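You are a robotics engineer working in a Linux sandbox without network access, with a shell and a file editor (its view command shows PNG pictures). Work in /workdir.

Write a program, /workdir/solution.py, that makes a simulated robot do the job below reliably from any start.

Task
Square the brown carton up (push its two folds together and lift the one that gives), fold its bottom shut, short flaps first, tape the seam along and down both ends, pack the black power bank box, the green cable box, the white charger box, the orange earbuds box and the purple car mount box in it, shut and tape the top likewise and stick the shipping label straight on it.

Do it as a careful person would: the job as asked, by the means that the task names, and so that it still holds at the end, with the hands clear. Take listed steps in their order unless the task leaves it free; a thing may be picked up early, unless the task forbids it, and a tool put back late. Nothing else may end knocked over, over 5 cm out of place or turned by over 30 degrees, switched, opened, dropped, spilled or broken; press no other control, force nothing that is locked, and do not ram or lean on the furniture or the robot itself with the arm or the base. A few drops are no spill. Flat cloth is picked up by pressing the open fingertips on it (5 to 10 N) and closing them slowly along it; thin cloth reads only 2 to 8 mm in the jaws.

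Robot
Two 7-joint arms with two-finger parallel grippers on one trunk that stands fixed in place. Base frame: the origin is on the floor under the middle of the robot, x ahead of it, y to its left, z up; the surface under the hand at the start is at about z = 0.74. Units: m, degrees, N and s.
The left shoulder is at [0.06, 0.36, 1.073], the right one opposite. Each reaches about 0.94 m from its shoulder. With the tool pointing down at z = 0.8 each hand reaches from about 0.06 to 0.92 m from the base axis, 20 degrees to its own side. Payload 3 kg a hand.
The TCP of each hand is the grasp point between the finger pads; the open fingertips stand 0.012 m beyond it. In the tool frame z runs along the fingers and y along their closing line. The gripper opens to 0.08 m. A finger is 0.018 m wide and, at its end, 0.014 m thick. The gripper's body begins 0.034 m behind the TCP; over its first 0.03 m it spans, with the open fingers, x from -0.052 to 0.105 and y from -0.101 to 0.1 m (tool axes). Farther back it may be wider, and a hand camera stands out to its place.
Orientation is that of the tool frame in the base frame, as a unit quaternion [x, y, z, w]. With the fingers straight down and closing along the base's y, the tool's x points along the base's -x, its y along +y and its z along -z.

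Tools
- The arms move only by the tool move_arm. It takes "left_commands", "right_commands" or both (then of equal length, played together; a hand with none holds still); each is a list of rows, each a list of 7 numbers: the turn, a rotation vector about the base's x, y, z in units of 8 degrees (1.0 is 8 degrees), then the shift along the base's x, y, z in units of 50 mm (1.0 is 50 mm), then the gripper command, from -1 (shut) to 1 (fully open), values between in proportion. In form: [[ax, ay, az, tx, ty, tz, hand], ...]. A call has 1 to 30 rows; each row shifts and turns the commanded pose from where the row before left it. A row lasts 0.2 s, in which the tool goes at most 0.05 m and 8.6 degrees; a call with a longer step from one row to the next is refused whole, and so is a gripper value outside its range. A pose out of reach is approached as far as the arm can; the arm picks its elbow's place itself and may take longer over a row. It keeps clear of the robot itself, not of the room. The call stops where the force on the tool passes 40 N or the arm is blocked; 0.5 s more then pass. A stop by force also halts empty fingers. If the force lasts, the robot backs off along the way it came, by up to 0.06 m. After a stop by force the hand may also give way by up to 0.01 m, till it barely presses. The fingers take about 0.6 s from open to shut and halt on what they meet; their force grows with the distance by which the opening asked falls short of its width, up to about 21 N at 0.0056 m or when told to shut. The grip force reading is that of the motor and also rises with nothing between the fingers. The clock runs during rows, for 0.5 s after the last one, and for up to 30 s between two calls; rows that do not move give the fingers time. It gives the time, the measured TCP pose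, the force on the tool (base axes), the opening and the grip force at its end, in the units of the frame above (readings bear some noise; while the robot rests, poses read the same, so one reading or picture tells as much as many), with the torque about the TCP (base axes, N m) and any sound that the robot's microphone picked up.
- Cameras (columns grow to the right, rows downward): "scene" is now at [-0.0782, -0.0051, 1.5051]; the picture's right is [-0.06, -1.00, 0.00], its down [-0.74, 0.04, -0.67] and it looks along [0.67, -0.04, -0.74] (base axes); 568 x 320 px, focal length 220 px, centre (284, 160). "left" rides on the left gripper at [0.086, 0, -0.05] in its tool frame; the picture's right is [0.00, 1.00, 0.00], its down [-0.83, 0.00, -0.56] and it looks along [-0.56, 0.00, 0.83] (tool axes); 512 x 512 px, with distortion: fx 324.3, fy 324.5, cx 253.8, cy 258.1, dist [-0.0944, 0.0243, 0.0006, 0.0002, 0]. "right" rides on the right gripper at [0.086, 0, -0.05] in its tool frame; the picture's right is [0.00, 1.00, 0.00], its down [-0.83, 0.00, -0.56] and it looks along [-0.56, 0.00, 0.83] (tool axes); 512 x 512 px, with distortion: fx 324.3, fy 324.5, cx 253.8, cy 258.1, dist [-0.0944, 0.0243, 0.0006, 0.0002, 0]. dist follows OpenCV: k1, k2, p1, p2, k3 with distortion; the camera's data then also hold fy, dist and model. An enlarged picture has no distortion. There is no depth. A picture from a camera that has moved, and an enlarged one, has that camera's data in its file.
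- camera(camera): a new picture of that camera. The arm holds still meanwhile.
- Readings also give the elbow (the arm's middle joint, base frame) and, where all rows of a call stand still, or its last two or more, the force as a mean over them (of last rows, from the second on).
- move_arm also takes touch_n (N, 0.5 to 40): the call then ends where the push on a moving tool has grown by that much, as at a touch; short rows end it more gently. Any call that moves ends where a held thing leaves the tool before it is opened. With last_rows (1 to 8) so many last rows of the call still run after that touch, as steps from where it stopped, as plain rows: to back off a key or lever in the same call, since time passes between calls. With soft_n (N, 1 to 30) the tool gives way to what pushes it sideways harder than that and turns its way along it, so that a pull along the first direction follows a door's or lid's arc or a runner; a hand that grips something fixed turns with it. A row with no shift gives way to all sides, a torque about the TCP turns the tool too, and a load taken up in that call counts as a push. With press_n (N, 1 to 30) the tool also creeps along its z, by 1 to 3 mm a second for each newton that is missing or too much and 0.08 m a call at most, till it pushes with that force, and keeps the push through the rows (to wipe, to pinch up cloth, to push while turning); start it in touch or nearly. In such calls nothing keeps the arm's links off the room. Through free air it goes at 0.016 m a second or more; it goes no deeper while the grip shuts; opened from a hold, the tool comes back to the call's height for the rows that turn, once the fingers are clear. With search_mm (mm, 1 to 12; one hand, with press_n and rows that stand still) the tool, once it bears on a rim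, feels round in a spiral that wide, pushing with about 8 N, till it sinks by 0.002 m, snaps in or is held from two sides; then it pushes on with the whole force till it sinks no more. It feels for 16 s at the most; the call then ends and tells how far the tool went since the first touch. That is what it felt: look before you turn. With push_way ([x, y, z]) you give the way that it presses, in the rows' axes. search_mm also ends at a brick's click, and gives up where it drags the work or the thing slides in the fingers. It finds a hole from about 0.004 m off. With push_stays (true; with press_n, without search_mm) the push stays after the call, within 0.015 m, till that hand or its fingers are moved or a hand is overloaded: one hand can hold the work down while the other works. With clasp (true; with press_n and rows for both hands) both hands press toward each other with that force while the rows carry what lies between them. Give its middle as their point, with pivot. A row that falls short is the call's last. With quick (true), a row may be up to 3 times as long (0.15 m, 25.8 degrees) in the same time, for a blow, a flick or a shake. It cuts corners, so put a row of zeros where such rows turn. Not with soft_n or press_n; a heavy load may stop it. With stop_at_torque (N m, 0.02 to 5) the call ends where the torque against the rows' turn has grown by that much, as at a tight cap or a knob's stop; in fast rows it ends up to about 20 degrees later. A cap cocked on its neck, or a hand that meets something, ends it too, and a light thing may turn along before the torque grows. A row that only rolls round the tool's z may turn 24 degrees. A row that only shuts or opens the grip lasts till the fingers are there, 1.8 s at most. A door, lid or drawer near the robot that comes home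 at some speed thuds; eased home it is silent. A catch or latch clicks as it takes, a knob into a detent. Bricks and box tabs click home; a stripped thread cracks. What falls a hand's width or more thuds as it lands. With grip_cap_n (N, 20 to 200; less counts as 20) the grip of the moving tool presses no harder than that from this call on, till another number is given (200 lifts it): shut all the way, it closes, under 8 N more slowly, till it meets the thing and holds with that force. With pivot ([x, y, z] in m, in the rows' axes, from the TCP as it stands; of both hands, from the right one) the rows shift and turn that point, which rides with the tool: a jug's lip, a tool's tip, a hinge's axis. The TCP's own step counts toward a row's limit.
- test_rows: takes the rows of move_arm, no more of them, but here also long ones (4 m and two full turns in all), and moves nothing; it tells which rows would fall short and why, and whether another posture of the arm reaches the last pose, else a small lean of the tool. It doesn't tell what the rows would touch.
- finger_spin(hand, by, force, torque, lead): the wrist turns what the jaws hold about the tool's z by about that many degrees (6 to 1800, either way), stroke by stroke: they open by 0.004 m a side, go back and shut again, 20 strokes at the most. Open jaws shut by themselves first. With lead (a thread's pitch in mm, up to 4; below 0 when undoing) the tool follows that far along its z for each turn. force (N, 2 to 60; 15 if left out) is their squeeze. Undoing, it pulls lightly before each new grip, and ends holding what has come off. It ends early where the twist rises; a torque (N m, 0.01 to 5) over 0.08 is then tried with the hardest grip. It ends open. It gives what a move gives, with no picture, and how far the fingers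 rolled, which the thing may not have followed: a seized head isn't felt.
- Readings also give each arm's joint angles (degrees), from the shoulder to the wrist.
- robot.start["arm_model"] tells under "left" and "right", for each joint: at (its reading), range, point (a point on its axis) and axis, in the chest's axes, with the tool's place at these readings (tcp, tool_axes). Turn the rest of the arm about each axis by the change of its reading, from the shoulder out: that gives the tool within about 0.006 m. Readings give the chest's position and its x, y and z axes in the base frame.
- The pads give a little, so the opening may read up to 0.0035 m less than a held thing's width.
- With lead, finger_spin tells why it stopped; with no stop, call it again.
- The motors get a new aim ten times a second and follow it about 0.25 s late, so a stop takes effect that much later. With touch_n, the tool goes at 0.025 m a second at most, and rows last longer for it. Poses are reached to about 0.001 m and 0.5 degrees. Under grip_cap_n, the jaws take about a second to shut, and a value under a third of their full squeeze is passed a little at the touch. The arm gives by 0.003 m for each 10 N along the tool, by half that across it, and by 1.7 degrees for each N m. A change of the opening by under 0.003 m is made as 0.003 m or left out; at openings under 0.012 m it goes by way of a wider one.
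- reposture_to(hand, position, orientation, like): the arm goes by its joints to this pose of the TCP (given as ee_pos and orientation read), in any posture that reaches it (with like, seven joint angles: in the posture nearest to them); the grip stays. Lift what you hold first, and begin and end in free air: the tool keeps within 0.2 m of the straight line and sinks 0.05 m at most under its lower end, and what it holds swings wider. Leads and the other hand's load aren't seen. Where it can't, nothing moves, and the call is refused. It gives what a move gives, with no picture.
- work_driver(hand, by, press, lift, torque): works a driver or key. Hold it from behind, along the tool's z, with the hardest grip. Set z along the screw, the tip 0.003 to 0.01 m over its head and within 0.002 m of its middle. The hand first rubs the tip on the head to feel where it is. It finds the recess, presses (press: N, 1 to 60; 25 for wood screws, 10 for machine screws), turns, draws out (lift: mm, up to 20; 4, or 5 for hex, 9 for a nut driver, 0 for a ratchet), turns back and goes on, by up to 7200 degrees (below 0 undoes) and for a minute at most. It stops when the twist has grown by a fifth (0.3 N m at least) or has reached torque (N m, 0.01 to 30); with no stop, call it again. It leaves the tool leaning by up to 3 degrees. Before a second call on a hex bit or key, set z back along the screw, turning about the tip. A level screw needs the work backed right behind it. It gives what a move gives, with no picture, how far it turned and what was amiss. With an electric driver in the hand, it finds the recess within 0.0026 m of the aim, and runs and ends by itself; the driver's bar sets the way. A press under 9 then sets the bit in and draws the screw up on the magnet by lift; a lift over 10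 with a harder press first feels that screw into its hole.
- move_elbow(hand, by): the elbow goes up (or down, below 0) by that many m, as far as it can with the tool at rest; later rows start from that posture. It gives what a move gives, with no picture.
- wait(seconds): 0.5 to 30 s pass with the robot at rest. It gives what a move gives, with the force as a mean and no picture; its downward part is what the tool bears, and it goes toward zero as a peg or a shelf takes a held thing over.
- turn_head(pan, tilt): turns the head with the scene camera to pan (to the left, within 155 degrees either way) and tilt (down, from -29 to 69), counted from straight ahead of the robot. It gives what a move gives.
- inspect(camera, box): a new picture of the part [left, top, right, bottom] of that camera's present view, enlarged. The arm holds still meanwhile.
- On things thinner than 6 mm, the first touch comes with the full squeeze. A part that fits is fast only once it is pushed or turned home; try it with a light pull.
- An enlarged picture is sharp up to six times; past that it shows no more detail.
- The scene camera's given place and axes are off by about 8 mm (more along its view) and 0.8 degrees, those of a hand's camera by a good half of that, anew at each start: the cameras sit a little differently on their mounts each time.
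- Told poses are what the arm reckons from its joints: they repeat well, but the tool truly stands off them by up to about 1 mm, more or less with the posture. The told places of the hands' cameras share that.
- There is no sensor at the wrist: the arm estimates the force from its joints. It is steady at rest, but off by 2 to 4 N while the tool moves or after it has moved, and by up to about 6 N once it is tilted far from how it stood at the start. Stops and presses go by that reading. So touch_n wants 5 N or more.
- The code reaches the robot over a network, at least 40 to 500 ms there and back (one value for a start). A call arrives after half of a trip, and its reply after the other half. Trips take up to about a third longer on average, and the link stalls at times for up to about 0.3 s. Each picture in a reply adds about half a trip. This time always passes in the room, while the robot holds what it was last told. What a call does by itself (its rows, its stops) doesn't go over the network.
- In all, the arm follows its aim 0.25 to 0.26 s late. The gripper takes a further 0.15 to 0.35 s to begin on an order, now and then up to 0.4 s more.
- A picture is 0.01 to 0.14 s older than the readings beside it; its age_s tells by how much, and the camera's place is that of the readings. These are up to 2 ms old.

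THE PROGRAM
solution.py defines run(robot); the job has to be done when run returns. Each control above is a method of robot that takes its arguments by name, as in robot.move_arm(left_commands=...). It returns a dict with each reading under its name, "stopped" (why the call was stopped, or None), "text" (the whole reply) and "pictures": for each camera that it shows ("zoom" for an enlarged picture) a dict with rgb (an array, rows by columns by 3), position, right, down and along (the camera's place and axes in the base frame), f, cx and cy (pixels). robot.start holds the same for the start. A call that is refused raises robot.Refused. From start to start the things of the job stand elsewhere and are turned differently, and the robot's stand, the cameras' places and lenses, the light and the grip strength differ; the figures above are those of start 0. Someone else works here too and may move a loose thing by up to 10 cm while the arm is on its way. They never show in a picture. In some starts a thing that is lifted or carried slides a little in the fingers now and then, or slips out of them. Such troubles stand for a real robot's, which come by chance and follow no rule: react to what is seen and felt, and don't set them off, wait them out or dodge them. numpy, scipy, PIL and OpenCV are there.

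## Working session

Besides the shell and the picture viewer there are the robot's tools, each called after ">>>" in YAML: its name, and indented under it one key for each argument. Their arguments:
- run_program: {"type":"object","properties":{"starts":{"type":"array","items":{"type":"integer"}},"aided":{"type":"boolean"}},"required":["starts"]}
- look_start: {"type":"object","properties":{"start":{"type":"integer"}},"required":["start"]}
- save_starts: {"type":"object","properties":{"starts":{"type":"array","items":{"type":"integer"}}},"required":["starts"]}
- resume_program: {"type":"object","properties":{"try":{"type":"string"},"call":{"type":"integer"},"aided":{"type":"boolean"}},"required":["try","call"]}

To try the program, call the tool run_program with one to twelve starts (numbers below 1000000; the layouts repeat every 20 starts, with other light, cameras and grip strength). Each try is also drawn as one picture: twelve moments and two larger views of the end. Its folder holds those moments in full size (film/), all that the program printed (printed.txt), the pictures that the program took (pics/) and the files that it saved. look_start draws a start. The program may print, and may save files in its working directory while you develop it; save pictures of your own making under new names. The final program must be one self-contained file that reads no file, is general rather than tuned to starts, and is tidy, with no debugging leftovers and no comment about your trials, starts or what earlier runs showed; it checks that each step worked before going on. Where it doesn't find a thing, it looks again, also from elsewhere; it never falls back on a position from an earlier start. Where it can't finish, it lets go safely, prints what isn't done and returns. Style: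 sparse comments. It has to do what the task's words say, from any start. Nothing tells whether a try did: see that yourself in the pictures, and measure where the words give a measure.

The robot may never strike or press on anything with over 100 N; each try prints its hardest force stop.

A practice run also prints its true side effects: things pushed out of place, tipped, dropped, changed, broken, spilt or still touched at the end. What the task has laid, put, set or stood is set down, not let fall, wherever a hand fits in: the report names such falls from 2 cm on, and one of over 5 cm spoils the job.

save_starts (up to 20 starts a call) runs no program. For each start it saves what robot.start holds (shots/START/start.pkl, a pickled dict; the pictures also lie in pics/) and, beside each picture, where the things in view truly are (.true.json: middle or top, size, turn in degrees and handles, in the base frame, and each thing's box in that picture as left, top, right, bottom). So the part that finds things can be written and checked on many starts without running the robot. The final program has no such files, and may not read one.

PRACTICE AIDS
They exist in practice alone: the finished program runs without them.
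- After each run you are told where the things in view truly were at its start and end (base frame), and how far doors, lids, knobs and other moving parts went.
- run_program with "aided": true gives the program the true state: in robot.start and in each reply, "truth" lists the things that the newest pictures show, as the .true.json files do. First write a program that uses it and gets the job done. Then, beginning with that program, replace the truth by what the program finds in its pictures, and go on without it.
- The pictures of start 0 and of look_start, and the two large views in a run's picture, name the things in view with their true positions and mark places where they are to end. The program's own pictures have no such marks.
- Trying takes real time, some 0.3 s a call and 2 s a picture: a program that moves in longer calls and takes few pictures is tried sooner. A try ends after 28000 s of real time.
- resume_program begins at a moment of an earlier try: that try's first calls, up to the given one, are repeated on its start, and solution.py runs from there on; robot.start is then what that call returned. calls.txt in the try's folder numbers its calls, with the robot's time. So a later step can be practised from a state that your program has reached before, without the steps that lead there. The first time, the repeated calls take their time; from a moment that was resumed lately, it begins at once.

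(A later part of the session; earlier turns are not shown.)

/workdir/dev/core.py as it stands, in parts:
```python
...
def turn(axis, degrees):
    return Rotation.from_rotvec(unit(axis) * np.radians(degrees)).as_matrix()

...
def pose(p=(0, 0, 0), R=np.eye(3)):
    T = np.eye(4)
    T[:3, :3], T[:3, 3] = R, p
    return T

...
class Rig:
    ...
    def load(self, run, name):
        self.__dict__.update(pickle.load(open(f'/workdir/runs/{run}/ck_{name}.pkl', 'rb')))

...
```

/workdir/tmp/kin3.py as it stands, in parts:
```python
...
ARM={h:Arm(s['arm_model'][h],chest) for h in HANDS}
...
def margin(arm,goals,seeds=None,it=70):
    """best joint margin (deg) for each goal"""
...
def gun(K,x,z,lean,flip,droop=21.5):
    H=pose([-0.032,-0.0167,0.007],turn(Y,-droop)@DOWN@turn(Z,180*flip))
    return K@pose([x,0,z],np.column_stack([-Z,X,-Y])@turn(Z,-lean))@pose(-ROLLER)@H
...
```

```bash
cd /workdir/runs; for r in 040 048 057; do echo "=== $r"; cat ${r}_start0/solution.py; done; tail -40 057_start0/printed.txt | cut -c1-260
```

```text
=== 040
import sys; sys.path.insert(0,'/workdir/dev')
from core import *
def run(robot):
    b=Rig(robot); b.load('035_start0','side'); b.strict=False
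    K=pose([0.542,-0.009,0.917])
    g=pose([-0.04,-0.0167,0.007],turn(Y,-21.5)@aim(-Z,-X))
    def gun(x,z,n):
        R=np.column_stack([-Z,X,-Y])@turn(Z,-n)
        return K@pose([x,0,z],R)@pose([-0.1415,0.0505,0])@g
    def go(*W,**k):
        b.move(None,[gun(*w) for w in W],speed=0.03,spin=20,rest=3,tag=str(W[-1]),**k); b.shot('right'); true_gun(b)
    go(*[(0.03-0.12*t,0.009,10-55*t) for t in np.linspace(0.1,1,10)])
    l=b.cmd['left']; r=b.cmd['right']
    b.move(shifted(l,[0,0,0.03]),shifted(r,[0,0,0.012]))
    T=K@pose([0,0.05,0.012],aim(-Z,-X))@pose([0,0,0],turn(Z,0))
    T=K@pose([0.0,0.062,0.012],aim(-Z,Y))
    b.move(shifted(T,[0,0,0.03])); b.move(shifted(T,[0,0,-0.002]),speed=0.05,rest=2)
    b.move(shifted(b.cmd['left'],[0.11,0,0]),shifted(b.cmd['right'],[0.11,0,0]),speed=0.05,rest=2); b.peek('a',np.array([0.6,0,0.89]),0.2); b.carton()
    t=b.truth['brown carton inside']; K=pose([*t['top'][:2],0.917],turn(Z,(t['yaw']+90)%180-90))
    b.move(shifted(b.cmd['left'],[0,0,-0.003]))
    b.save('out')
    go((-0.09,0.008,-45),(-0.11,0.006,-60),(-0.122,0.004,-70))
    go((-0.126,0.0,-80),(-0.125,-0.008,-90),(-0.122,-0.012,-95))
    go((-0.122,-0.06,-95)); b.joints()
    b.move(None,gun(-0.15,-0.06,-80),speed=0.05,rest=2)
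    b.move(None,gun(-0.15,0.03,-45),speed=0.1,rest=2)
    b.move(None,shifted(b.cmd['right'],[0.0,-0.25,0])); b.peek('h',np.array([0.6,0,0.89]),0.11); b.carton()
=== 048
import sys; sys.path.insert(0,'/workdir/dev')
from core import *
def run(robot):
    b=Rig(robot); b.load('034_start0','wall'); b.strict=False; b.verbose=False
    K=pose([0.543,-0.009,0.917])
    g=pose([-0.04,-0.0167,0.007],turn(Y,-21.5)@aim(-Z,-X))
    def gun(x,z,n,yaw=0):
        R=turn(Z,yaw)@np.column_stack([-Z,X,-Y])@turn(Z,-n)
        return K@pose([x,0,z],R)@pose([-0.1415,0.0505,0])@g
    def go(*W,speed=0.03,say=True,spin=30):
        b.move(None,[gun(*w) for w in W],speed=speed,spin=spin,rest=2); h=b.now.get('heard')
        if say or h: print(np.round(W[-1],4).tolist(),b.now.get('right_mean force'),b.now['right_moment'][1:],b.gap('right'),h)
        return h
    for n in (18,30):
        go((0.14,-0.052,n,-4),speed=0.1,say=False)
        go((0.117,-0.052,n,-4))
        for k in range(1,9):
            x=0.117-0.001*k
            h=go((x,-0.052+0.0005*k,n,-4+k),spin=4)
            if h: break
        b.shot('right'); true_gun(b)
        if not h: h=go((x,-0.035,n,0))
        if h: break
        go((0.14,-0.04,n,4),speed=0.1,say=False)
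    x=min(x,0.113)
    go((x,-0.02,n)); go((x,0.0,15)); b.shot('right'); true_gun(b)
    go((x,0.012,10)); b.shot('right'); true_gun(b)
    go((0.1,0.011,10),(0.085,0.009,10)); b.shot('right'); true_gun(b)
    go((0.03,0.009,10)); b.shot('right'); true_gun(b)
    go((0.03,0.15,10),speed=0.1); b.carton()
    b.move(shifted(b.cmd['left'],[0,0,0.1]),shifted(b.cmd['right'],[0,-0.25,0]))
    b.go(b.lookpose([0.71,0.17,1.06],[0.6,-0.01,0.88],-Z),over=1.05); b.shot('left','a')
=== 057
import sys; sys.path.insert(0,'/workdir/dev')
from job import *
def run(robot):
    b=Job(robot); b.load('050_start0','shorts'); b.strict=False
    G=pose([0.6,-0.319,0.769],turn(Z,11))
    b.fold_longs(); b.locate(0.917); b.save('shut'); b.take_gun(G); b.set_gun(G)
    b.move(None,b.gun(0.16,0.05,15)); b.shot('right'); true_gun(b); b.save('gun')
#40 t76  | r [0.446, -0.182, 1.048] e[0, 1, -1] 0d F[-0.2, 0.6, -0.2] g80.0/0 
#41 t79  | l [0.544, 0.03, 1.029] e[1, 3, 0] 0d F[0.7, -1.6, 0.4] g80.0/0 | r [0.628, -0.093, 1.03] e[0, 0, -2] 0d F[0.3, 0.3, 0.1] g0.0/13 
#42 t82  | l [0.544, 0.03, 0.923] e[1, 3, 1] 0d F[3.2, -0.5, 5.1] g79.8/0 
#43 t85  | r [0.629, -0.052, 0.992] e[1, 1, 5] 0d F[-1.6, 1.9, 11.9] g0.0/13 
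#44 t88  | l [0.495, 0.15, 1.038] e[2, 3, -1] 0d F[1.2, -2.1, 0.2] g80.0/0 
#45 t90  | r [0.628, -0.042, 0.932] e[0, 2, 4] 0d F[-0.1, 1.9, 12.2] g0.0/13 
#46 t95  | l [0.474, 0.166, 1.031] e[1, 2, 0] 0d F[2.1, -1.5, 1.2] g0.0/16 
#47 t97  | l [0.474, 0.067, 1.032] e[1, 3, 1] 0d F[3.0, -0.8, 1.7] g0.0/17 
   carton  [ [0.547, 0.05, 0.866] y180.0 t90] [i [0.546, -0.028, 0.91] y180.0 tNone] Bw=90 Bbf=90 Btf=11 lbf=90 fbf=-0 lw=90 ltf=0 rbf=90
#49 t102  | l [0.474, -0.01, 0.93] e[1, 3, 4] 0d F[0.8, 1.9, 10.9] g0.0/16 
#50 t105  | l [0.474, -0.01, 0.933] e[1, 3, 7] 0d F[2.0, 1.5, 2.8] g19.5/0 
   carton  [ [0.546, 0.047, 0.866] y-180.0 t91] [i [0.546, -0.03, 0.91] y-180.0 tNone] Bw=90 Bbf=90 lbf=90 fbf=88 lw=90 ltf=0 rw=90 rbf=90
#52 t108  | r [0.648, -0.194, 1.018] e[0, 1, -1] 0d F[0.0, -0.6, -0.9] g0.0/12 
   carton  [ [0.547, 0.045, 0.866] y179.0 t90] [i [0.546, -0.032, 0.911] y179.0 tNone] Bw=90 Bbf=88 lbf=90 fbf=88 ftf=-0 rw=90 rbf=90 rtf=0
== checkpoint shut call 53
#54 t113  | r [0.571, -0.34, 0.875] e[0, 1, 0] 0d F[-0.4, 0.3, -0.2] g54.5/0 
#55 t115  | r [0.571, -0.342, 0.775] e[0, -1, -1] 0d F[0.0, -0.4, -0.4] g54.5/0 
#56 t118  | r [0.57, -0.342, 0.776] e[0, 0, 0] 1d F[-0.2, 1.3, 2.1] g24.3/21 
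#57 t119  | r [0.57, -0.342, 0.874] e[0, 0, -1] 0d F[-0.4, -0.4, -5.1] g22.0/21 
#58 t122  | r [0.571, -0.343, 1.044] e[0, -1, -1] 0d F[-0.4, 1.1, -4.5] g22.0/21 
#59 t128  | r [0.598, -0.316, 0.987] e[0, 0, -1] 0d F[-0.2, -0.7, -3.2] g22.0/21 
   joints [-71, -33, 110, 123, 40, 52, 15] [-59, 1, 55, 143, 115, 47, 24]
   grasp in gun [-0.0331 -0.0168  0.0053] droop 10.5 twist 0.6 roller [ 0.577 -0.336  0.811] 79 True
#61 t130  | r [0.597, -0.315, 0.937] e[-1, 1, -1] 0d F[0.2, 0.4, -3.8] g22.0/21 
#62 t131  | r [0.598, -0.316, 0.93] e[0, 0, 3] 0d F[0.7, 0.9, 8.5] g22.0/21 
#63 t133  | r [0.598, -0.315, 0.93] e[0, 1, 3] 0d F[-0.7, 1.8, 10.2] g22.0/21 
   grasp in gun [-0.0328 -0.017   0.0047] droop -0.5 twist 0.5 roller [ 0.577 -0.333  0.754] 79 True
#65 t135  | r [0.598, -0.316, 0.929] e[0, 0, 2] 0d F[0.1, 0.9, 9.0] g22.0/22 
   grasp in gun [-0.0325 -0.0172  0.0043] droop -9.6 twist 0.5 roller [ 0.579 -0.334  0.754] 80 True
#67 t136  | r [0.598, -0.316, 0.929] e[0, 0, 2] 0d F[-1.5, 0.3, 7.4] g22.0/20 
   grasp in gun [-0.0318 -0.0169  0.0043] droop -12.1 twist 0.7 roller [ 0.607 -0.307  0.753] 93 True
#69 t138  | r [0.597, -0.316, 0.947] e[-1, 0, -1] 0d F[-0.1, 0.9, -3.2] g22.0/21 
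   grasp in gun [-0.0325 -0.0163  0.0046] droop -12.2 twist 0.4 roller [ 0.605 -0.305  0.77 ] 93 True
   joints [-71, -32, 110, 123, 40, 52, 15] [-67, 39, 50, 138, 104, 74, -5]
#71 t141  | r [0.597, -0.316, 1.143] e[-1, 0, -2] 0d F[0.7, 1.8, -4.1] g22.0/21 
#72 t143  | r [0.784, -0.044, 1.127] e[0, -1, 0] 0d F[0.7, 1.5, -3.9] g22.0/21 
   grasp in gun [-0.0338 -0.0169  0.0062] droop -12.0 twist 0.5 roller [ 0.709 -0.027  0.965] 93 True
== checkpoint gun call 73
```

View /workdir/runs/057_start0/film.png

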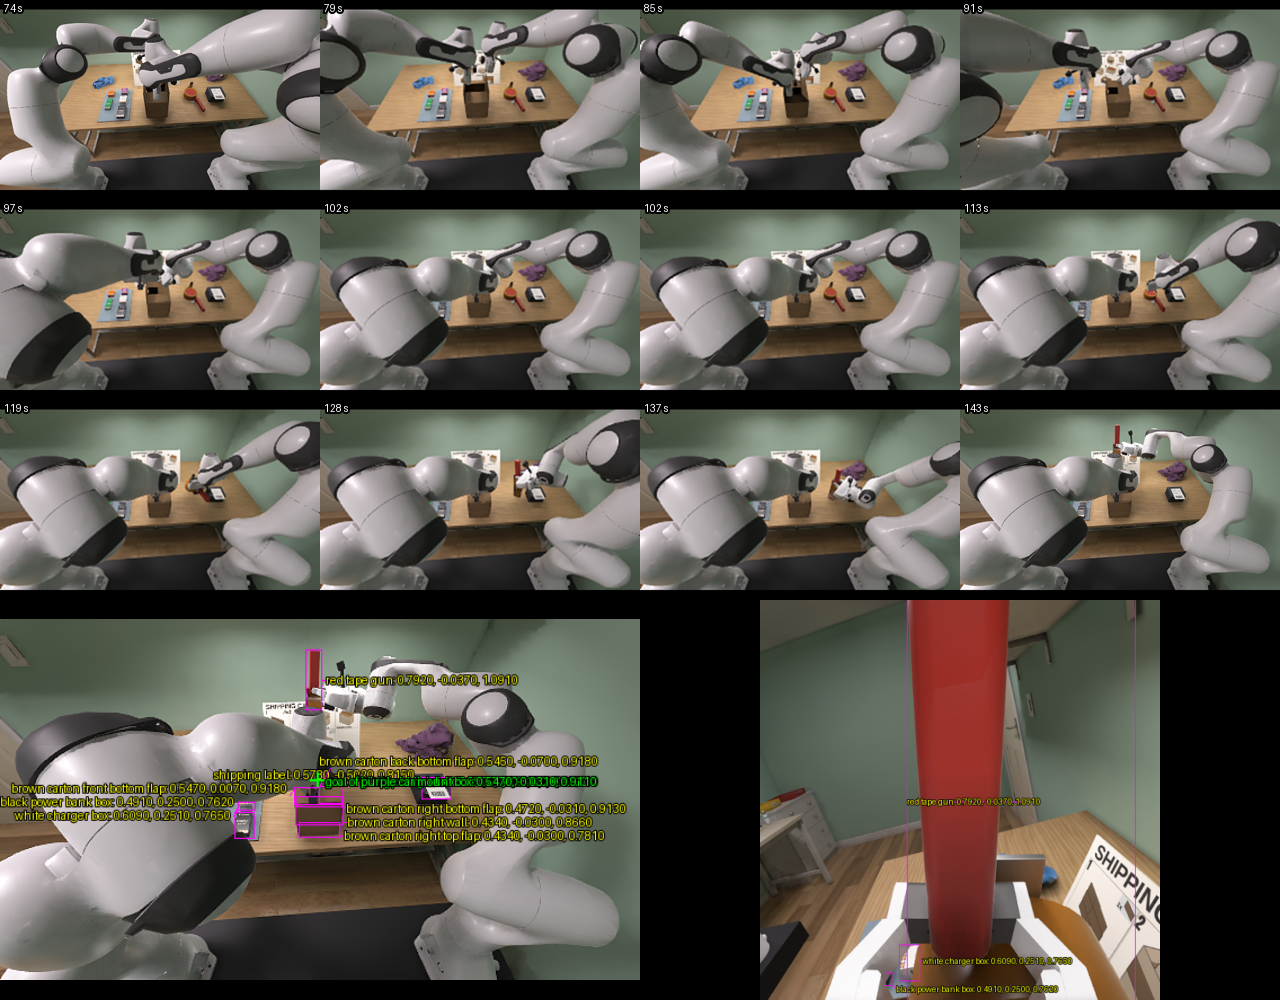

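```bash
cd /workdir; cat tmp/tab.py; python3 tmp/tab.py; for r in 007 008 018 022; do echo == $r; cut -c1-230 runs/${r}_start0/printed.txt | head -30; done
```

```text
import json,pickle,numpy as np
from PIL import Image
for s in range(20):
    T={}
    for c in ['scene','left','right']:
        for t in json.load(open(f'shots/{s}/pics/000_{c}.true.json'))['things']: T[t['name']]=t
    o=f'{s}: '
    for n in ['brown carton','picking mat','red tape gun','shipping label','label feeder','leaflet']:
        if n in T: t=T[n]; o+=f" {n.split()[-1]} {t.get('centre')[:2]} {t.get('yaw')}"
    print(o)
    for n,t in T.items():
        if 'moves' not in t and 'size' not in t: print('    ',t)
    if s in(8,): 
        for n,t in T.items():
            if 'gun' in n or 'feeder' in n or 'leaf' in n: print(t)
ims=[pickle.load(open(f'shots/{s}/start.pkl','rb'))['pictures'] for s in range(20)]
for k in range(2):
    W=Image.new('RGB',(568*3,320*4))
    for i in range(10):
        W.paste(Image.fromarray(ims[k*10+i]['scene']['rgb']),(568*(i%3),320*(i//3)))
    W.save(f'tmp/sheet{k}.png')
0:  carton [0.542, 0.046] -91.0 mat [0.591, 0.306] -90.0 label [0.578, -0.502] -92.0
1:  carton [0.556, 0.015] -108.0 mat [0.527, 0.31] -97.0 gun [0.53, -0.335] 10.0 label [0.554, -0.502] -86.0
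2:  carton [0.605, 0.14] -90.0 label [0.624, -0.395] -90.0
3:  carton [0.609, -0.03] -91.0 mat [0.583, 0.251] -88.0 gun [0.596, -0.371] 13.0 label [0.598, -0.551] -96.0
4:  carton [0.655, 0.14] -90.0 gun [0.68, -0.235] 10.0 label [0.674, -0.395] -90.0
5:  carton [0.476, 0.013] -89.0 mat [0.542, 0.303] -94.0 gun [0.523, -0.318] 6.0 label [0.508, -0.497] -89.0 leaflet [0.84, -0.035] -90.0
6:  carton [0.607, 0.154] -84.0 label [0.693, -0.403] -85.0
7:  carton [0.601, 0.043] -86.0 mat [0.63, 0.306] -95.0 gun [0.639, -0.301] 8.0 label [0.623, -0.502] -92.0
8:  carton [0.516, 0.012] -88.0 mat [0.581, 0.306] -97.0 gun [0.593, -0.332] 11.0 label [0.574, -0.495] -90.0 feeder [0.6, -0.495] -90.0 leaflet [0.89, -0.035] -90.0
{'name': 'red tape gun', 'centre': [0.593, -0.332, 0.769], 'size': [0.307, 0.125, 0.058], 'yaw': 11.0, 'tilt': 0, 'foot_top_z': [0.74, 0.798], 'handles': [[0.504, -0.366, 0.769]], 'box': [10, -11, 214, 299]}
{'name': 'label feeder', 'centre': [0.6, -0.495, 0.777], 'size': [0.12, 0.118, 0.075], 'yaw': -90.0, 'tilt': 0, 'foot_top_z': [0.74, 0.815], 'box': [-15, 67, 46, 225]}
{'name': 'leaflet', 'centre': [0.89, -0.035, 0.873], 'size': [0.42, 0.193, 0.265], 'yaw': -90.0, 'tilt': 0, 'foot_top_z': [0.74, 1.005], 'box': [227, 293, 523, 528]}
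9:  carton [0.553, 0.175] -111.0 gun [0.568, -0.194] 5.0 label [0.557, -0.355] -83.0
10:  carton [0.501, 0.016] -105.0 mat [0.522, 0.304] -85.0 gun [0.531, -0.335] 7.0 label [0.519, -0.503] -92.0
11:  carton [0.605, 0.09] -90.0 mat [0.635, 0.355] -90.0 label [0.624, -0.445] -90.0
12:  carton [0.467, 0.088] -93.0 gun [0.523, -0.262] 8.0 label [0.569, -0.451] -86.0 leaflet [0.84, 0.015] -90.0
13:  mat [0.485, 0.305] -90.0 gun [0.485, -0.319] 8.0 label [0.484, -0.496] -92.0 leaflet [0.79, -0.035] -90.0
     {'name': 'blue polishing cloth', 'centre': [0.758, 0.474, 0.758], 'corners': [[0.686, 0.528, 0.743], [0.757, 0.373, 0.741], [0.85, 0.42, 0.749], [0.812, 0.554, 0.741]], 'top_z': 0.798, 'own_corners': [[0.699, 0.547, 0.749], [0.737, 0.465, 0.741], [0.746, 0.419, 0.744], [0.812, 0.554, 0.741]], 'lies_open': 0.26}
14:  carton [0.538, 0.192] -106.0 mat [0.58, 0.45] -92.0 label [0.562, -0.358] -82.0 leaflet [0.89, 0.115] -90.0
15:  carton [0.595, 0.192] -89.0 gun [0.633, -0.176] 8.0 label [0.624, -0.345] -90.0
16:  carton [0.455, 0.04] -90.0 label [0.474, -0.495] -90.0
17:  carton [0.401, 0.025] -65.0 mat [0.498, 0.307] -92.0 gun [0.499, -0.308] 12.0 label [0.479, -0.507] -83.0 leaflet [0.79, -0.035] -90.0
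18:  carton [0.698, 0.043] -81.0 mat [0.69, 0.308] -88.0 gun [0.691, -0.31] 8.0 label [0.674, -0.495] -90.0
19:  carton [0.484, 0.021] -81.0 mat [0.53, 0.306] -89.0 gun [0.539, -0.305] 11.0 label [0.5, -0.502] -88.0
== 007
#1 t3  | l [0.544, 0.176, 0.873] e[0, 0, 1] 0d F[1.4, 0.2, 2.7] g40.0/0 | r [0.538, -0.234, 0.872] e[0, 0, 0] 0d F[-0.2, 0.1, 0.8] g40.0/0 
   joints [10, 14, 11, 134, -5, 32, -67] [13, 11, 2, 139, -1, 30, -74]
#2 t5  | l [0.544, 0.175, 0.754] e[0, 1, 0] 0d F[1.7, -1.5, 1.9] g40.0/0 | r [0.537, -0.232, 0.753] e[0, 0, -1] 0d F[-0.3, 0.7, -0.4] g40.0/0 
#4 t7  | l [0.544, 0.166, 0.754] e[0, 1, 0] 0d F[1.6, 0.1, 1.2] g40.0/0 
#5 t9  | r [0.538, -0.22, 0.754] e[0, -6, 0] 0d F[0.1, -0.5, -0.6] g40.0/0 {'stopped': "stopped in row 5 (right hand): the force on the tool changed by as much as was asked; the commanded pose now lies on the row's line, as far al
y0 -0.2664327260966992
== checkpoint sq0 call 5
#6 t10  | r [0.537, -0.219, 0.761] e[-1, -1, 0] 0d F[0.2, -3.1, -1.1] g40.0/0 
#7 t11  | r [0.537, -0.218, 0.774] e[0, -1, 0] 0d F[0.1, -3.2, -1.3] g40.0/0 
   carton  [ [0.541, 0.049, 0.747] y-91.0 t3] [i [0.497, 0.054, 0.824] y-91.0 tNone] Bw=178 Btf=0 lbf=0 lw=2 ftf=0 ltf=0
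#9 t13  | r [0.538, -0.214, 0.798] e[0, -3, -1] 1d F[-0.3, -9.9, 0.0] g40.0/0 
#10 t15  | r [0.538, -0.202, 0.821] e[0, -3, 0] 1d F[-0.5, -8.9, 0.1] g40.0/0 
#11 t17  | r [0.539, -0.18, 0.854] e[1, -5, 4] 1d F[-2.5, -14.3, 7.2] g40.0/0 
   carton  [ [0.541, 0.052, 0.742] y-91.0 t0] [i [0.497, 0.053, 0.818] y-91.0 tNone] Bw=140 Bbf=0 Btf=0 lbf=0 lw=40 ltf=0 rbf=-0
== checkpoint sq45 call 12
#13 t19  | r [0.538, -0.235, 0.85] e[0, 0, 0] 0d F[-0.4, 0.0, -1.3] g40.0/0 
   carton  [ [0.541, 0.046, 0.742] y-91.0 t0] [i [0.496, 0.047, 0.818] y-91.0 tNone] Bw=170 lbf=0 fbf=0 lw=10 ftf=0 ltf=0
== 008
#6 t11 20 | l [0.544, 0.17, 0.754] e[0, 5, 0] 0d F[0.4, 5.4, 3.5] g40.0/1 | r [0.538, -0.214, 0.8] e[0, -3, 0] 1d F[-0.3, -8.1, -0.4] g40.0/0 
#7 t13 40 | l [0.544, 0.177, 0.773] e[0, 13, -4] 1d F[2.6, 22.1, -2.0] g40.0/0 | r [0.538, -0.205, 0.832] e[0, -10, 0] 1d F[-1.7, -24.1, 2.1] g40.0/0 
#8 t15 60 | l [0.544, 0.161, 0.816] e[0, 4, 1] 0d F[-0.1, 4.5, 0.8] g40.0/0 | r [0.539, -0.182, 0.852] e[1, -2, 1] 0d F[-0.5, -6.7, 1.9] g40.0/0 
   carton  [ [0.541, 0.045, 0.774] y-91.0 t17] [i [0.496, 0.023, 0.847] y-91.0 tNone] Bw=120 Bbf=-0 Btf=-0 lbf=0 lw=60 ltf=0 rw=60 rbf=-0
#10 t17 90 | l [0.544, 0.136, 0.869] e[1, 3, 1] 0d F[2.0, 4.4, 2.9] g40.0/0 | r [0.539, -0.153, 0.875] e[1, -1, 1] 0d F[0.3, -4.6, 0.7] g40.0/0 
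   carton  [ [0.541, 0.031, 0.801] y-91.0 t33] [i [0.496, -0.01, 0.866] y-91.0 tNone] Bw=89 Bbf=-0 Btf=-0 lbf=0 lw=91 ltf=0 rw=91 rbf=-0
== checkpoint sq90 call 11
#12 t20 122 | l [0.543, 0.092, 0.914] e[0, 2, 1] 0d F[1.7, 0.2, 0.1] g40.0/0 | r [0.54, -0.119, 0.888] e[0, 0, 0] 0d F[-0.8, -1.8, -1.0] g40.0/0 
   carton  [ [0.541, 0.008, 0.825] y-90.0 t50] [i [0.495, -0.05, 0.875] y-90.0 tNone] Bw=56 Bbf=-0 Btf=-0 lbf=0 lw=124 ltf=0 rw=124 rbf=-0
== checkpoint sq122 call 13
#14 t22 110 | l [0.543, 0.107, 0.902] e[0, 2, 1] 0d F[3.1, 0.4, 1.5] g40.0/0 | r [0.539, -0.135, 0.882] e[0, 0, 0] 0d F[-0.4, -0.3, -0.6] g40.0/0 
#15 t24 100 | l [0.543, 0.124, 0.883] e[0, 2, 0] 0d F[1.0, 0.2, 0.2] g40.0/0 | r [0.54, -0.142, 0.88] e[1, 0, 1] 0d F[-0.2, -0.6, -0.6] g40.0/0 
#16 t25 92 | l [0.543, 0.141, 0.857] e[0, 2, 0] 0d F[2.1, -0.4, 0.1] g40.0/0 | r [0.539, -0.141, 0.88] e[1, 0, 0] 0d F[0.1, -1.1, -0.6] g40.0/0 
#17 t27 90 | l [0.544, 0.157, 0.821] e[0, 2, 0] 0d F[2.0, 1.1, 0.4] g40.0/0 | r [0.54, -0.122, 0.889] e[0, 0, 0] 0d F[0.8, -1.2, -0.4] g40.0/0 
   carton  [ [0.541, 0.04, 0.779] y-91.0 t20] [i [0.496, 0.014, 0.851] y-91.0 tNone] Bw=88 Bbf=-0 Btf=-0 lbf=0 lw=92 ltf=0 rw=92 rbf=-0
#19 t30  | l [0.545, 0.208, 0.832] e[1, 2, 1] 0d F[0.7, -1.4, 0.6] g40.0/0 | r [0.54, -0.172, 0.889] e[0, 0, 0] 0d F[-0.8, 0.7, -0.6] g40.0/0 
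   carton  [ [0.541, 0.057, 0.742] y-91.0 t0] [i [0.497, 0.058, 0.819] y-91.0 tNone] Bw=116 lbf=0 lw=64 ltf=0 rw=64 rbf=-0 rtf=-0
== checkpoint sqd call 20
== 018
#13 t25 (134, 60, 0.5) | l [0.543, 0.127, 0.936] e[1, 4, 1] 0d F[0.3, 2.8, 3.7] g40.0/0 | r [0.541, -0.052, 0.887] e[1, -2, -1] 1d F[-0.8, -6.5, -1.4] g40.0/0 
   carton  [ [0.541, 0.058, 0.836] y-91.0 t60] Bw=45 Bbf=-0 Btf=-0 lbf=0 lw=135 ltf=0 rw=135 rbf=-0 rtf=-0
== checkpoint sq135 call 14
#15 t28 (96, 74, 1) | l [0.543, 0.136, 0.963] e[1, 2, 0] 0d F[0.7, -0.4, 0.4] g40.0/0 | r [0.542, -0.084, 0.797] e[0, 0, -1] 0d F[0.8, -0.6, -0.8] g40.0/0 
   carton  [ [0.542, 0.093, 0.846] y-90.0 t71] [i [0.497, 0.02, 0.871] y-90.0 tNone] Bw=82 Btf=-0 lbf=0 lw=98 ltf=0 rw=98 rbf=-0 rtf=-0
#17 t30 (88, 76, 1) | l [0.542, 0.129, 0.966] e[0, 2, 1] 0d F[2.3, -0.1, 3.7] g40.0/0 | r [0.542, -0.092, 0.772] e[0, 0, -1] 0d F[0.5, -1.9, -0.2] g40.0/0 
   carton  [ [0.542, 0.09, 0.848] y-90.0 t73] [i [0.497, 0.016, 0.87] y-90.0 tNone] Bw=90 lbf=0 lw=90 ftf=-0 ltf=0 rw=90 rbf=-0 rtf=-0
#19 t33  | l [0.543, 0.179, 0.964] e[1, 2, 0] 0d F[1.5, -1.4, 2.2] g40.0/0 | r [0.542, -0.121, 0.772] e[-1, 1, 0] 0d F[-0.1, 0.0, -0.5] g40.0/0 
   carton  [ [0.542, 0.098, 0.845] y-90.0 t68] [i [0.497, 0.026, 0.873] y-90.0 tNone] Bw=112 Bbf=-0 Btf=-0 lw=68 ltf=0 rw=68 rbf=-0 rtf=-0
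   joints [-14, 3, 35, 132, -2, 45, -68] [-17, 39, 38, 128, 59, 19, -134]
== checkpoint sqd call 20
== 022
#21 t39  | l [0.537, 0.189, 0.903] e[0, 3, 1] 0d F[3.1, -1.1, 1.8] g40.0/0 | r [0.537, -0.136, 0.896] e[0, 0, 0] 0d F[0.3, 1.7, 1.8] g40.0/0 
   joints [-32, 33, 29, 129, 77, 79, -67] [-31, 36, 34, 129, 80, 73, -68]
   carton  [ [0.542, 0.098, 0.845] y-90.0 t68] Bw=112 Bbf=-0 Btf=-0 lbf=0 fbf=-0 lw=68 ftf=-0 ltf=0 rw=68
#23 t42  | l [0.537, 0.083, 0.903] e[0, 3, 1] 0d F[1.2, -1.3, 2.2] g40.0/0 | r [0.537, -0.109, 0.896] e[0, 0, 0] 0d F[-1.2, -0.3, 1.1] g40.0/0 
#24 t44  | l [0.538, 0.077, 0.903] e[1, 6, 1] 0d F[0.1, 4.4, 3.1] g40.3/1 | r [0.538, -0.104, 0.896] e[1, -3, 0] 0d F[-0.7, -5.9, 1.3] g40.0/0 
   carton  [ [0.542, 0.063, 0.853] y-105.0 t90] [i [0.497, -0.013, 0.854] y-105.0 tNone] Bw=90 Bbf=-0 Btf=-0 lbf=0 fbf=-0 lw=90 ftf=-0 ltf=0
#26 t48  | l [0.591, 0.078, 0.887] e[1, 6, 0] 0d F[2.2, 3.4, 1.6] g40.0/0 | r [0.585, -0.104, 0.886] e[1, -3, -1] 0d F[-0.8, -5.2, 1.0] g40.0/0 
   carton  [ [0.542, 0.064, 0.882] y180.0 t91] [i [0.541, -0.013, 0.926] y180.0 tNone] Bw=89 Bbf=-0 Btf=-0 lbf=0 fbf=-0 lw=91 ftf=-0 ltf=0
   joints [-20, 42, 32, 117, 85, 69, 26] [-24, 42, 32, 119, 82, 71, 25]
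#28 t50  | l [0.591, 0.077, 0.872] e[1, 6, 0] 0d F[1.8, 3.9, 1.2] g40.0/0 | r [0.584, -0.104, 0.872] e[0, -3, 0] 0d F[0.1, -5.0, 2.4] g40.0/0 
#29 t53  | l [0.59, 0.119, 0.872] e[0, 3, 1] 0d F[3.6, -0.1, 2.9] g40.0/0 | r [0.584, -0.145, 0.872] e[0, 0, 0] 0d F[-0.3, 0.7, 0.7] g40.0/0 
   carton  [ [0.542, 0.064, 0.866] y180.0 t90] [i [0.542, -0.013, 0.911] y180.0 tNone] Bw=90 Bbf=-0 Btf=-0 lbf=0 fbf=-0 lw=90 ftf=-0 ltf=0
== checkpoint stood call 30
 [0.542, 0.064, 0.866] None
inside None None
back wall [0.543, -0.09, 0.866] [0.433, -0.088, 0.866]
back bottom flap [0.543, -0.09, 0.955] [0.543, -0.09, 0.917]
back top flap [0.543, -0.09, 0.778] [0.543, -0.09, 0.816]
left bottom flap [0.654, -0.013, 0.951] [0.654, -0.013, 0.913]
front bottom flap [0.542, 0.064, 0.955] [0.542, 0.064, 0.917]
left wall [0.654, -0.013, 0.866] [0.653, -0.088, 0.866]
front top flap [0.542, 0.064, 0.778] [0.542, 0.064, 0.816]
left top flap [0.654, -0.013, 0.782] [0.654, -0.013, 0.82]
```

```bash
cd /workdir; python3 - <<'E'
import json
t=json.load(open('shots/3/pics/000_scene.true.json'))
for x in (t if isinstance(t,list) else t['things']): print(x)
E
cat dev/vis0.py; cat dev/base0.py | head -50; cat tmp/kin4.py
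```

```text
{'name': 'brown carton', 'centre': [0.609, -0.03, 0.742], 'size': [0.22, 0.101, 0.004], 'yaw': -91.0, 'tilt': 0, 'foot_top_z': [0.74, 0.743]}
{'name': 'black power bank box', 'centre': [0.485, 0.192, 0.762], 'size': [0.056, 0.1, 0.028], 'yaw': -90.0, 'tilt': 0, 'foot_top_z': [0.748, 0.776], 'box': [228, 168, 242, 189]}
{'name': 'brown carton inside', 'top': [0.565, -0.03, 0.818], 'size': [0.208, 0.138], 'yaw': -91.0}
{'name': 'green cable box', 'centre': [0.566, 0.305, 0.76], 'size': [0.042, 0.1, 0.024], 'yaw': -90.0, 'tilt': 0, 'foot_top_z': [0.748, 0.772], 'box': [208, 158, 221, 177]}
{'name': 'white charger box', 'centre': [0.603, 0.197, 0.765], 'size': [0.052, 0.07, 0.034], 'yaw': -88.0, 'tilt': 0, 'foot_top_z': [0.748, 0.782], 'box': [231, 152, 242, 167]}
{'name': 'orange earbuds box', 'centre': [0.681, 0.309, 0.763], 'size': [0.052, 0.052, 0.03], 'yaw': -88.0, 'tilt': 0, 'foot_top_z': [0.748, 0.778], 'box': [211, 145, 223, 156]}
{'name': 'purple car mount box', 'centre': [0.7, 0.2, 0.765], 'size': [0.05, 0.062, 0.034], 'yaw': -86.0, 'tilt': 0, 'foot_top_z': [0.748, 0.782], 'box': [232, 141, 242, 153]}
{'name': 'shipping label', 'centre': [0.598, -0.551, 0.815], 'size': [0.076, 0.114, 0.0], 'yaw': -96.0, 'tilt': 0, 'foot_top_z': [0.814, 0.816], 'box': [369, 137, 390, 153]}
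{'name': 'picking mat', 'centre': [0.583, 0.251, 0.744], 'size': [0.23, 0.33, 0.008], 'yaw': -88.0, 'tilt': 0, 'foot_top_z': [0.74, 0.748], 'box': [199, 142, 249, 196]}
{'name': 'brown carton back wall', 'centre': [0.607, -0.18, 0.751], 'moves': 'turns', 'axis': [-1.0, 0.01, 0.0], 'pivot': [0.606, -0.29, 0.749], 'now': 178.0, 'shut_open': [90.0, 0.0], 'box': [286, 148, 330, 165]}
{'name': 'brown carton back bottom flap', 'centre': [0.518, -0.179, 0.751], 'handles': [[0.488, -0.214, 0.751]], 'moves': 'turns', 'axis': [-0.01, -1.0, 0.0], 'pivot': [0.557, -0.18, 0.751], 'now': 0.0, 'shut_open': [90.0, 0.0], 'box': [289, 162, 332, 176]}
{'name': 'brown carton back top flap', 'centre': [0.696, -0.181, 0.751], 'handles': [[0.726, -0.182, 0.751]], 'moves': 'turns', 'axis': [0.01, 1.0, 0.0], 'pivot': [0.658, -0.181, 0.751], 'now': 0.0, 'shut_open': [90.0, 0.0], 'box': [286, 139, 325, 151]}
{'name': 'red tape gun', 'centre': [0.596, -0.371, 0.769], 'size': [0.307, 0.125, 0.058], 'yaw': 13.0, 'tilt': 0, 'foot_top_z': [0.74, 0.798], 'handles': [[0.509, -0.41, 0.769]], 'box': [328, 130, 365, 176]}
{'name': 'brown carton left bottom flap', 'centre': [0.525, 0.006, 0.748], 'handles': [[0.495, -0.018, 0.749]], 'moves': 'turns', 'axis': [-0.01, -1.0, 0.03], 'pivot': [0.563, 0.005, 0.748], 'now': 0.0, 'shut_open': [90.0, 0.0], 'box': [259, 164, 288, 178]}
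{'name': 'brown carton front bottom flap', 'centre': [0.52, -0.029, 0.742], 'handles': [[0.491, 0.007, 0.742]], 'moves': 'turns', 'axis': [0.01, 1.0, 0.0], 'pivot': [0.559, -0.03, 0.742], 'now': 0.0, 'shut_open': [90.0, 0.0], 'box': [260, 166, 302, 179]}
{'name': 'brown carton left wall', 'centre': [0.61, 0.005, 0.748], 'moves': 'turns', 'axis': [-1.0, 0.01, 0.0], 'pivot': [0.609, -0.07, 0.749], 'now': 2.0, 'shut_open': [90.0, 0.0], 'box': [259, 151, 288, 167]}
import numpy as np, cv2
from PIL import Image, ImageDraw
def project(p,X):
    X=np.asarray(X,float); d=X-p['position']
    z=d@p['along']; x=d@p['right']/z; y=d@p['down']/z
    if p.get('dist') is not None:
        k1,k2,p1,p2,k3=p['dist']; r2=x*x+y*y; s=1+k1*r2+k2*r2**2+k3*r2**3
        x,y=x*s+2*p1*x*y+p2*(r2+2*x*x), y*s+p1*(r2+2*y*y)+2*p2*x*y
    return np.stack([p['cx']+p['f']*x,p['cy']+p.get('fy',p['f'])*y],-1)
def ortho(p,o,eu,ev,ur,vr,res,grid=0.01):
    u=np.arange(ur[0],ur[1],res); v=np.arange(vr[1],vr[0],-res)
    U,V=np.meshgrid(u,v); X=np.array(o)+U[...,None]*np.array(eu)+V[...,None]*np.array(ev)
    q=(project(p,X)-0.5).astype(np.float32)
    im=cv2.remap(p['rgb'],q[...,0],q[...,1],cv2.INTER_CUBIC)
    im=Image.fromarray(im); d=ImageDraw.Draw(im,'RGBA')
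    if grid:
        for k in range(int(np.ceil(ur[0]/grid)),int(ur[1]/grid)+1):
            x=(k*grid-ur[0])/res; d.line([x,0,x,im.height],fill=(0,255,255,130 if k%5==0 else 50)); 
            if k%2==0: d.text((x+1,0),str(int(round(k*grid*1000))),fill=(255,255,0))
        for k in range(int(np.ceil(vr[0]/grid)),int(vr[1]/grid)+1):
            y=(vr[1]-k*grid)/res; d.line([0,y,im.width,y],fill=(0,255,255,130 if k%5==0 else 50)); 
            if k%2==0: d.text((0,y),str(int(round(k*grid*1000))),fill=(255,255,0))
    return im
import numpy as np, os, sys
from scipy.spatial.transform import Rotation as R
from PIL import Image
D=R.from_quat([0,1,0,0])
def rot(ax,a): return R.from_euler(ax,a,degrees=True)
class B:
    def __init__(s,robot): s.robot=robot; s.r=robot.start; s.g={'left':1,'right':1}
    def pose(s,h): return np.array(s.r[h+'_ee_pos']), R.from_quat(s.r[h+'_orientation'])
    def go(s,h,p,q=None,g=None,**k):
        p0,q0=s.pose(h)
        if q is None: q=q0
        if g is not None: s.g[h]=g
        d=np.array(p)-p0; w=(q*q0.inv()).as_rotvec(degrees=True)
        n=int(max(1,np.ceil(np.linalg.norm(d)/0.045),np.ceil(np.linalg.norm(w)/8)))
        s.r=s.robot.move_arm(**{h+'_commands':[list(w/n/8)+list(d/n/0.05)+[s.g[h]]]*n},**k)
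        p1,q1=s.pose(h)
        print(h,np.round(p,4),'err',np.round(p1-p,4),round((q*q1.inv()).magnitude()*57.3,2),s.r['stopped'],s.r[h+'_joint angles'])
    def lookat(s,h,cam,target,up):
        # camera position, target, picture-down hint
        cam=np.array(cam,float); a=np.array(target)-cam; a/=np.linalg.norm(a)
        dn=np.array(up,float); dn-=a*(dn@a); dn/=np.linalg.norm(dn); r=np.cross(dn,a)
        M=np.array([[0,1,0],[-.827,0,-.562],[-.562,0,.827]])
        q=R.from_matrix(np.array([r,dn,a]).T@M)
        s.go(h,cam-q.apply([0.086,0,-0.05]),q)
    def shot(s,cam,name,box=None):
        r=s.robot.camera(camera=cam) if box is None else s.robot.inspect(camera=cam,box=box)
        p=list(r['pictures'].values())[0]
        Image.fromarray(p['rgb']).save(name+'.png'); return p
from kin3 import *
xs=np.arange(0.40,0.76,0.05)
print('x',np.round(xs,2))
for droop in (0,-15):
  for z in (0.917,0.843):
    for y in (-0.15,-0.05,0.05):
      for psi in (10,0,-10,-20):
        o=f'droop{droop:3} z{z} y{y:5} psi{psi:4}'
        for w in ((0.135,-0.055,48),(-0.125,0.0,-62)):
            m,Q=margin(ARM['right'],[gun(pose([x,y,z],turn(Z,psi)),*w,0,droop) for x in xs])
            o+=' |'+''.join(f'{v:4.0f}' if v>-90 else '   .' for v in m)
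        if z>0.9 or y==-0.05: print(o)
```

```bash
cd /workdir/tmp; cat kin3.py; cat > kin5.py <<'E'
from kin3 import *
xs=np.arange(0.39,0.66,0.03)
print('x                          ',np.round(xs,2))
for droop in (-12,):
  for z in (0.917,0.843):
    for y in (-0.07,0.0,0.07):
      for psi in (0,-10,-20):
        o=f'z{z} y{y:5} psi{psi:4}'
        for w in ((0.135,-0.055,46),(-0.125,0.0,-65),(-0.124,-0.008,-82)):
            m,Q=margin(ARM['right'],[gun(pose([x,y,z],turn(Z,psi)),*w,0,droop) for x in xs])
            o+=' |'+''.join(f'{v:4.0f}' if v>-90 else '   .' for v in m)
        print(o)
E
time python3 kin5.py; cat ../runs/055_start0/solution.py; cut -c1-200 ../runs/055_start0/printed.txt | head -40
```

```text
import sys,pickle; sys.path.insert(0,'/workdir/dev')
from core import *
s=pickle.load(open('/workdir/shots/0/start.pkl','rb'))
chest=pose(s['chest position'],np.array(s['chest axes']).T)
ARM={h:Arm(s['arm_model'][h],chest) for h in HANDS}
def rod(a,th):
    K=np.array([[0,-a[2],a[1]],[a[2],0,-a[0]],[-a[1],a[0],0]])
    return np.eye(3)+np.sin(th)[:,None,None]*K+(1-np.cos(th))[:,None,None]*(K@K)
def fk(arm,Q):
    n=len(Q); R=np.tile(np.eye(3),(n,1,1)); t=np.zeros((n,3)); P=[];A=[]
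    for j,(p,a) in enumerate(zip(arm.points,arm.axes)):
        P.append(R@p+t); A.append(R@a)
        Rj=rod(a,np.radians(Q[:,j]-arm.zero[j])); t=t+np.einsum('nij,nj->ni',R,p-Rj@p); R=R@Rj
    return R@arm.tool[:3,:3], R@arm.tool[:3,3]+t, np.stack(P,1), np.stack(A,1)
def margin(arm,goals,seeds=None,it=70):
    """best joint margin (deg) for each goal"""
    seeds=np.array([[j1,20,j3,110,j5,70,j7] for j1,j3 in ((0,0),(-50,60),(30,-30),(-10,50)) for j5 in (10,80) for j7 in (-150,-45,70)],float)
    G=np.repeat(np.array(goals),len(seeds),0); Q=np.tile(seeds,(len(goals),1))
    lo,hi=arm.range.T
    for k in range(it):
        R,t,P,A=fk(arm,Q)
        e=np.c_[G[:,:3,3]-t,0.2*Rotation.from_matrix(G[:,:3,:3]@R.transpose(0,2,1)).as_rotvec()]
        J=np.concatenate([np.cross(A,t[:,None]-P),0.2*A],2).transpose(0,2,1)
        Ji=J.transpose(0,2,1)@np.linalg.inv(J@J.transpose(0,2,1)+1e-4*np.eye(6))
        g=0.25*(np.exp(-(Q-lo)/15)-np.exp(-(hi-Q)/15))*(k<it-12)
        st=(Ji@e[...,None])[...,0]+g-(Ji@(J@g[...,None]))[...,0]
        st*=np.minimum(1,0.4/np.abs(st).max(1))[:,None]
        Q=np.clip(Q+np.degrees(st),lo,hi)
    m=np.minimum(Q-lo,hi-Q); m[:,3]=np.minimum(Q[:,3]-27,hi[3]-Q[:,3])
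    ok=(np.linalg.norm(e,axis=1)<0.002)&(np.abs(Q[:,4])<140)&(Q[:,5]>-10)&(np.abs(Q[:,2])<125)
    m=np.where(ok,m.min(1),-99).reshape(len(goals),-1); i=m.argmax(1)
    return m.max(1),Q.reshape(len(goals),-1,7)[np.arange(len(goals)),i]
ROLLER=np.array([0.1415,-0.0505,0])
def gun(K,x,z,lean,flip,droop=21.5):
    H=pose([-0.032,-0.0167,0.007],turn(Y,-droop)@DOWN@turn(Z,180*flip))
    return K@pose([x,0,z],np.column_stack([-Z,X,-Y])@turn(Z,-lean))@pose(-ROLLER)@H
if __name__=='__main__':
    xs=np.arange(0.40,0.76,0.05)
    print('x',np.round(xs,2))
    for flip in (0,1):
      for z in (0.917,0.843):
        for y in (-0.08,0.07):
          for psi in (0,-20,-40):
            o=f'flip{flip} z{z} y{y:5} psi{psi:4}'
            for w in ((0.135,-0.055,48),(-0.125,0.0,-62)):
                m,Q=margin(ARM['right'],[gun(pose([x,y,z],turn(Z,psi)),*w,flip) for x in xs])
                o+=' |'+''.join(f'{v:4.0f}' if v>-90 else '   .' for v in m)
            print(o)
x                           [0.39 0.42 0.45 0.48 0.51 0.54 0.57 0.6  0.63 0.66]
z0.917 y-0.07 psi   0 |  43  40  36  33  28  24  17   .   .   . |   .   .   .   .   .   3   8  13  18  23 |   .   .   .   .   .   2   7  12  16  21
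z0.917 y-0.07 psi -10 |  51  48  44  41  37  33  28  22   9   . |   .   .   .   .   1   3   7  11  15  20 |   .   .   .   .   1   3   6  10  15  20
z0.917 y-0.07 psi -20 |  49  55  53  50  47  43  39  34  29  21 |   .   .   .   .   .   6   9  13  17  23 |   .   .   .   .   .   .   9  16  19  24
z0.917 y  0.0 psi   0 |  45  41  37  33  29  23  15   .   .   . |   .   .   .   2   5   9  13  17  22  27 |   .   .   0   1   4   8  12  17  21  26
z0.917 y  0.0 psi -10 |  53  50  47  43  39  34  29  22   .   . |   .   .   .   5   7  10  14  17  21  28 |   .   .   .   .   7  10  16  19  23  28
z0.917 y  0.0 psi -20 |  52  52  52  52  49  45  41  36  30  14 |   .   .   .   .   .   .   .  24  28  32 |   .   .   .   .   .   .  22  25  29  33
z0.917 y 0.07 psi   0 |  46  42  38  33  27  20   .   .   .   . |   .   5   7  10  13  16  20  25  29  34 |   .   .   7   9  14  18  21  25  29  33
z0.917 y 0.07 psi -10 |  53  50  47  44  40  35  28  12   .   . |   .   .   .   .   .   .  25  28  33  37 |   .   .   .   .  21  23  26  29  33  37
z0.917 y 0.07 psi -20 |  47  48  48  49  48  46  41  36  25   . |   .   .   .   .   .   .   .   .  26  30 |   .   .   .   .   .   .   .   .  26  29
z0.843 y-0.07 psi   0 |  47  44  40  36  31  26  13   .   .   . |   .   .   .   .   3   8  12  17  21  26 |   .   .   .   2   5   9  13  17  22  26
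z0.843 y-0.07 psi -10 |  53  50  47  43  40  35  30  21   .   . |   .   .   .   .   4   8  12  16  20  24 |   .   1   3   5   7  10  14  17  21  25
z0.843 y-0.07 psi -20 |  53  54  51  50  47  43  39  34  26   1 |   .   .   .   6   9  12  15  19  23  27 |   4   6   8  10  12  15  18  21  25  29
z0.843 y  0.0 psi   0 |  47  44  40  36  31  24   .   .   .   . |   .   .   3   6  10  13  17  22  26  30 |   4   5   7   9  12  15  19  22  26  30
z0.843 y  0.0 psi -10 |  51  50  47  44  39  35  28  13   .   . |   .   6   8  10  13  16  19  23  27  31 |   8  10  11  14  16  18  21  25  28  32
z0.843 y  0.0 psi -20 |  51  49  49  48  46  43  38  32  24   . |   .   .   .   .  18  21  24  28  31  35 |   .   .   .  19  21  23  26  29  33  36
z0.843 y 0.07 psi   0 |  46  43  38  33  27   8   .   .   .   . |   9  11  13  16  18  22  25  29  33  37 |  13  14  16  18  21  23  26  30  33  37
z0.843 y 0.07 psi -10 |  48  47  45  41  37  31  23   .   .   . |   .   .  18  21  23  26  29  32  36  39 |   .  19  21  23  25  28  30  34  37  40
z0.843 y 0.07 psi -20 |  45  46  45  44  43  40  34  28  13   . |   .   .   .   .   .   .  25  28  31  35 |   .   .   .   .   .   .  25  28  31  34
import sys,re; sys.path.insert(0,'/workdir/dev')
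from job import *
import job
def run(robot):
    b=Job(robot); b.load('054_start0','neutral'); b.strict=False
    job.GUN_HELD[0,3]=-0.032
    b.move(shifted(b.cmd['left'],[0,0.2,0.1]))
    b.K=pose([0.5,-0.05,0.95],turn(Z,-40)); b.move(None,b.gun(0.1,0.05,10)); b.joints()
    def test(way):
        rows=[];last=b.cmd['right']
        for T in way:
            rows.append([float(v) for v in [*(rotvec(T[:3,:3]@last[:3,:3].T)/8),*((T[:3,3]-last[:3,3])/0.05),-1]]); last=T
        return robot.test_rows(right_commands=rows)['text']
    W=[(0.15,0.03,30),(0.135,-0.055,48),(0.11,0,35),(0.11,0.022,15),(0.0,0.012,-15),(-0.09,0.012,-45),(-0.125,0.005,-62),(-0.118,-0.055,-55),(-0.118,-0.055,-35),(-0.15,0.05,-35)]
    f=open('log.txt','w')
    for z in (0.917,0.843):
      for y in (-0.02,0.04,0.1):
        for psi in (-30,-40,-50,-60):
            o=f'z{z} y{y:5} psi{psi} '
            for x in (0.41,0.46,0.51,0.56,0.61,0.66):
                b.K=pose([x,y,z],turn(Z,psi)); t=test([b.gun(*w) for w in W])
                print(z,y,psi,x,t,file=f)
                m=re.search(r'short: row (\d+)',t)
                o+=' '+('ok  ' if not m else (m.group(1)+('j' if 'joint' in t else 'c' if 'meet' in t else '?')).ljust(4))
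            print(o)
#67 t136  | l [0.487, 0.638, 1.177] e[2, 1, 1] 0d F[0.7, -1.7, 3.1] g33.8/0 
#68 t138  | r [0.621, -0.16, 1.163] e[0, 0, -2] 0d F[-0.5, 1.1, -4.9] g22.0/21 
   joints [-34, -10, 1, 114, 0, 76, -32] [-57, -24, 63, 131, 107, 56, 80]
z0.917 y-0.02 psi-30  7c   7c   7c   7c   7c   2j  
z0.917 y-0.02 psi-40  7c   6c   6c   7c   7c   7c  
z0.917 y-0.02 psi-50  6c   6c   6c   7c   ok   ok  
z0.917 y-0.02 psi-60  6c   6c   7c   7c   ok   ok  
z0.917 y 0.04 psi-30  7c   7c   7c   7c   7c   2j  
z0.917 y 0.04 psi-40  6c   6c   6c   7c   7c   ok  
z0.917 y 0.04 psi-50  6c   6c   6c   7c   7c   ok  
z0.917 y 0.04 psi-60  6c   6c   6c   7c   7j   7j  
z0.917 y  0.1 psi-30  6c   6c   6c   7c   7c   2j  
z0.917 y  0.1 psi-40  6c   6c   6c   7c   7c   ok  
z0.917 y  0.1 psi-50  6c   6c   6c   7c   7c   ok  
z0.917 y  0.1 psi-60  6c   6c   6c   7j   7j   6j  
z0.843 y-0.02 psi-30  7c   7c   6c   6c   6c   2j  
z0.843 y-0.02 psi-40  6c   6c   6c   6c   6c   7c  
z0.843 y-0.02 psi-50  6c   6c   6c   6c   ok   ok  
z0.843 y-0.02 psi-60  6c   6c   6c   7c   ok   ok  
z0.843 y 0.04 psi-30  6c   6c   6c   6c   6c   2j  
z0.843 y 0.04 psi-40  6c   6c   6c   6c   7c   8j  
z0.843 y 0.04 psi-50  6c   6c   6c   7c   7c   ok  
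z0.843 y 0.04 psi-60  5c   6c   6c   7c   7j   7j  
z0.843 y  0.1 psi-30  6c   6c   6c   6c   7c   2j  
z0.843 y  0.1 psi-40  6c   6c   6c   6c   7c   ok  
z0.843 y  0.1 psi-50  6c   6c   6c   7c   7c   7c  
z0.843 y  0.1 psi-60  5c   6c   6c   7j   7j   7j  
real	0m4.137s
user	0m4.264s
sys	0m0.032s
```

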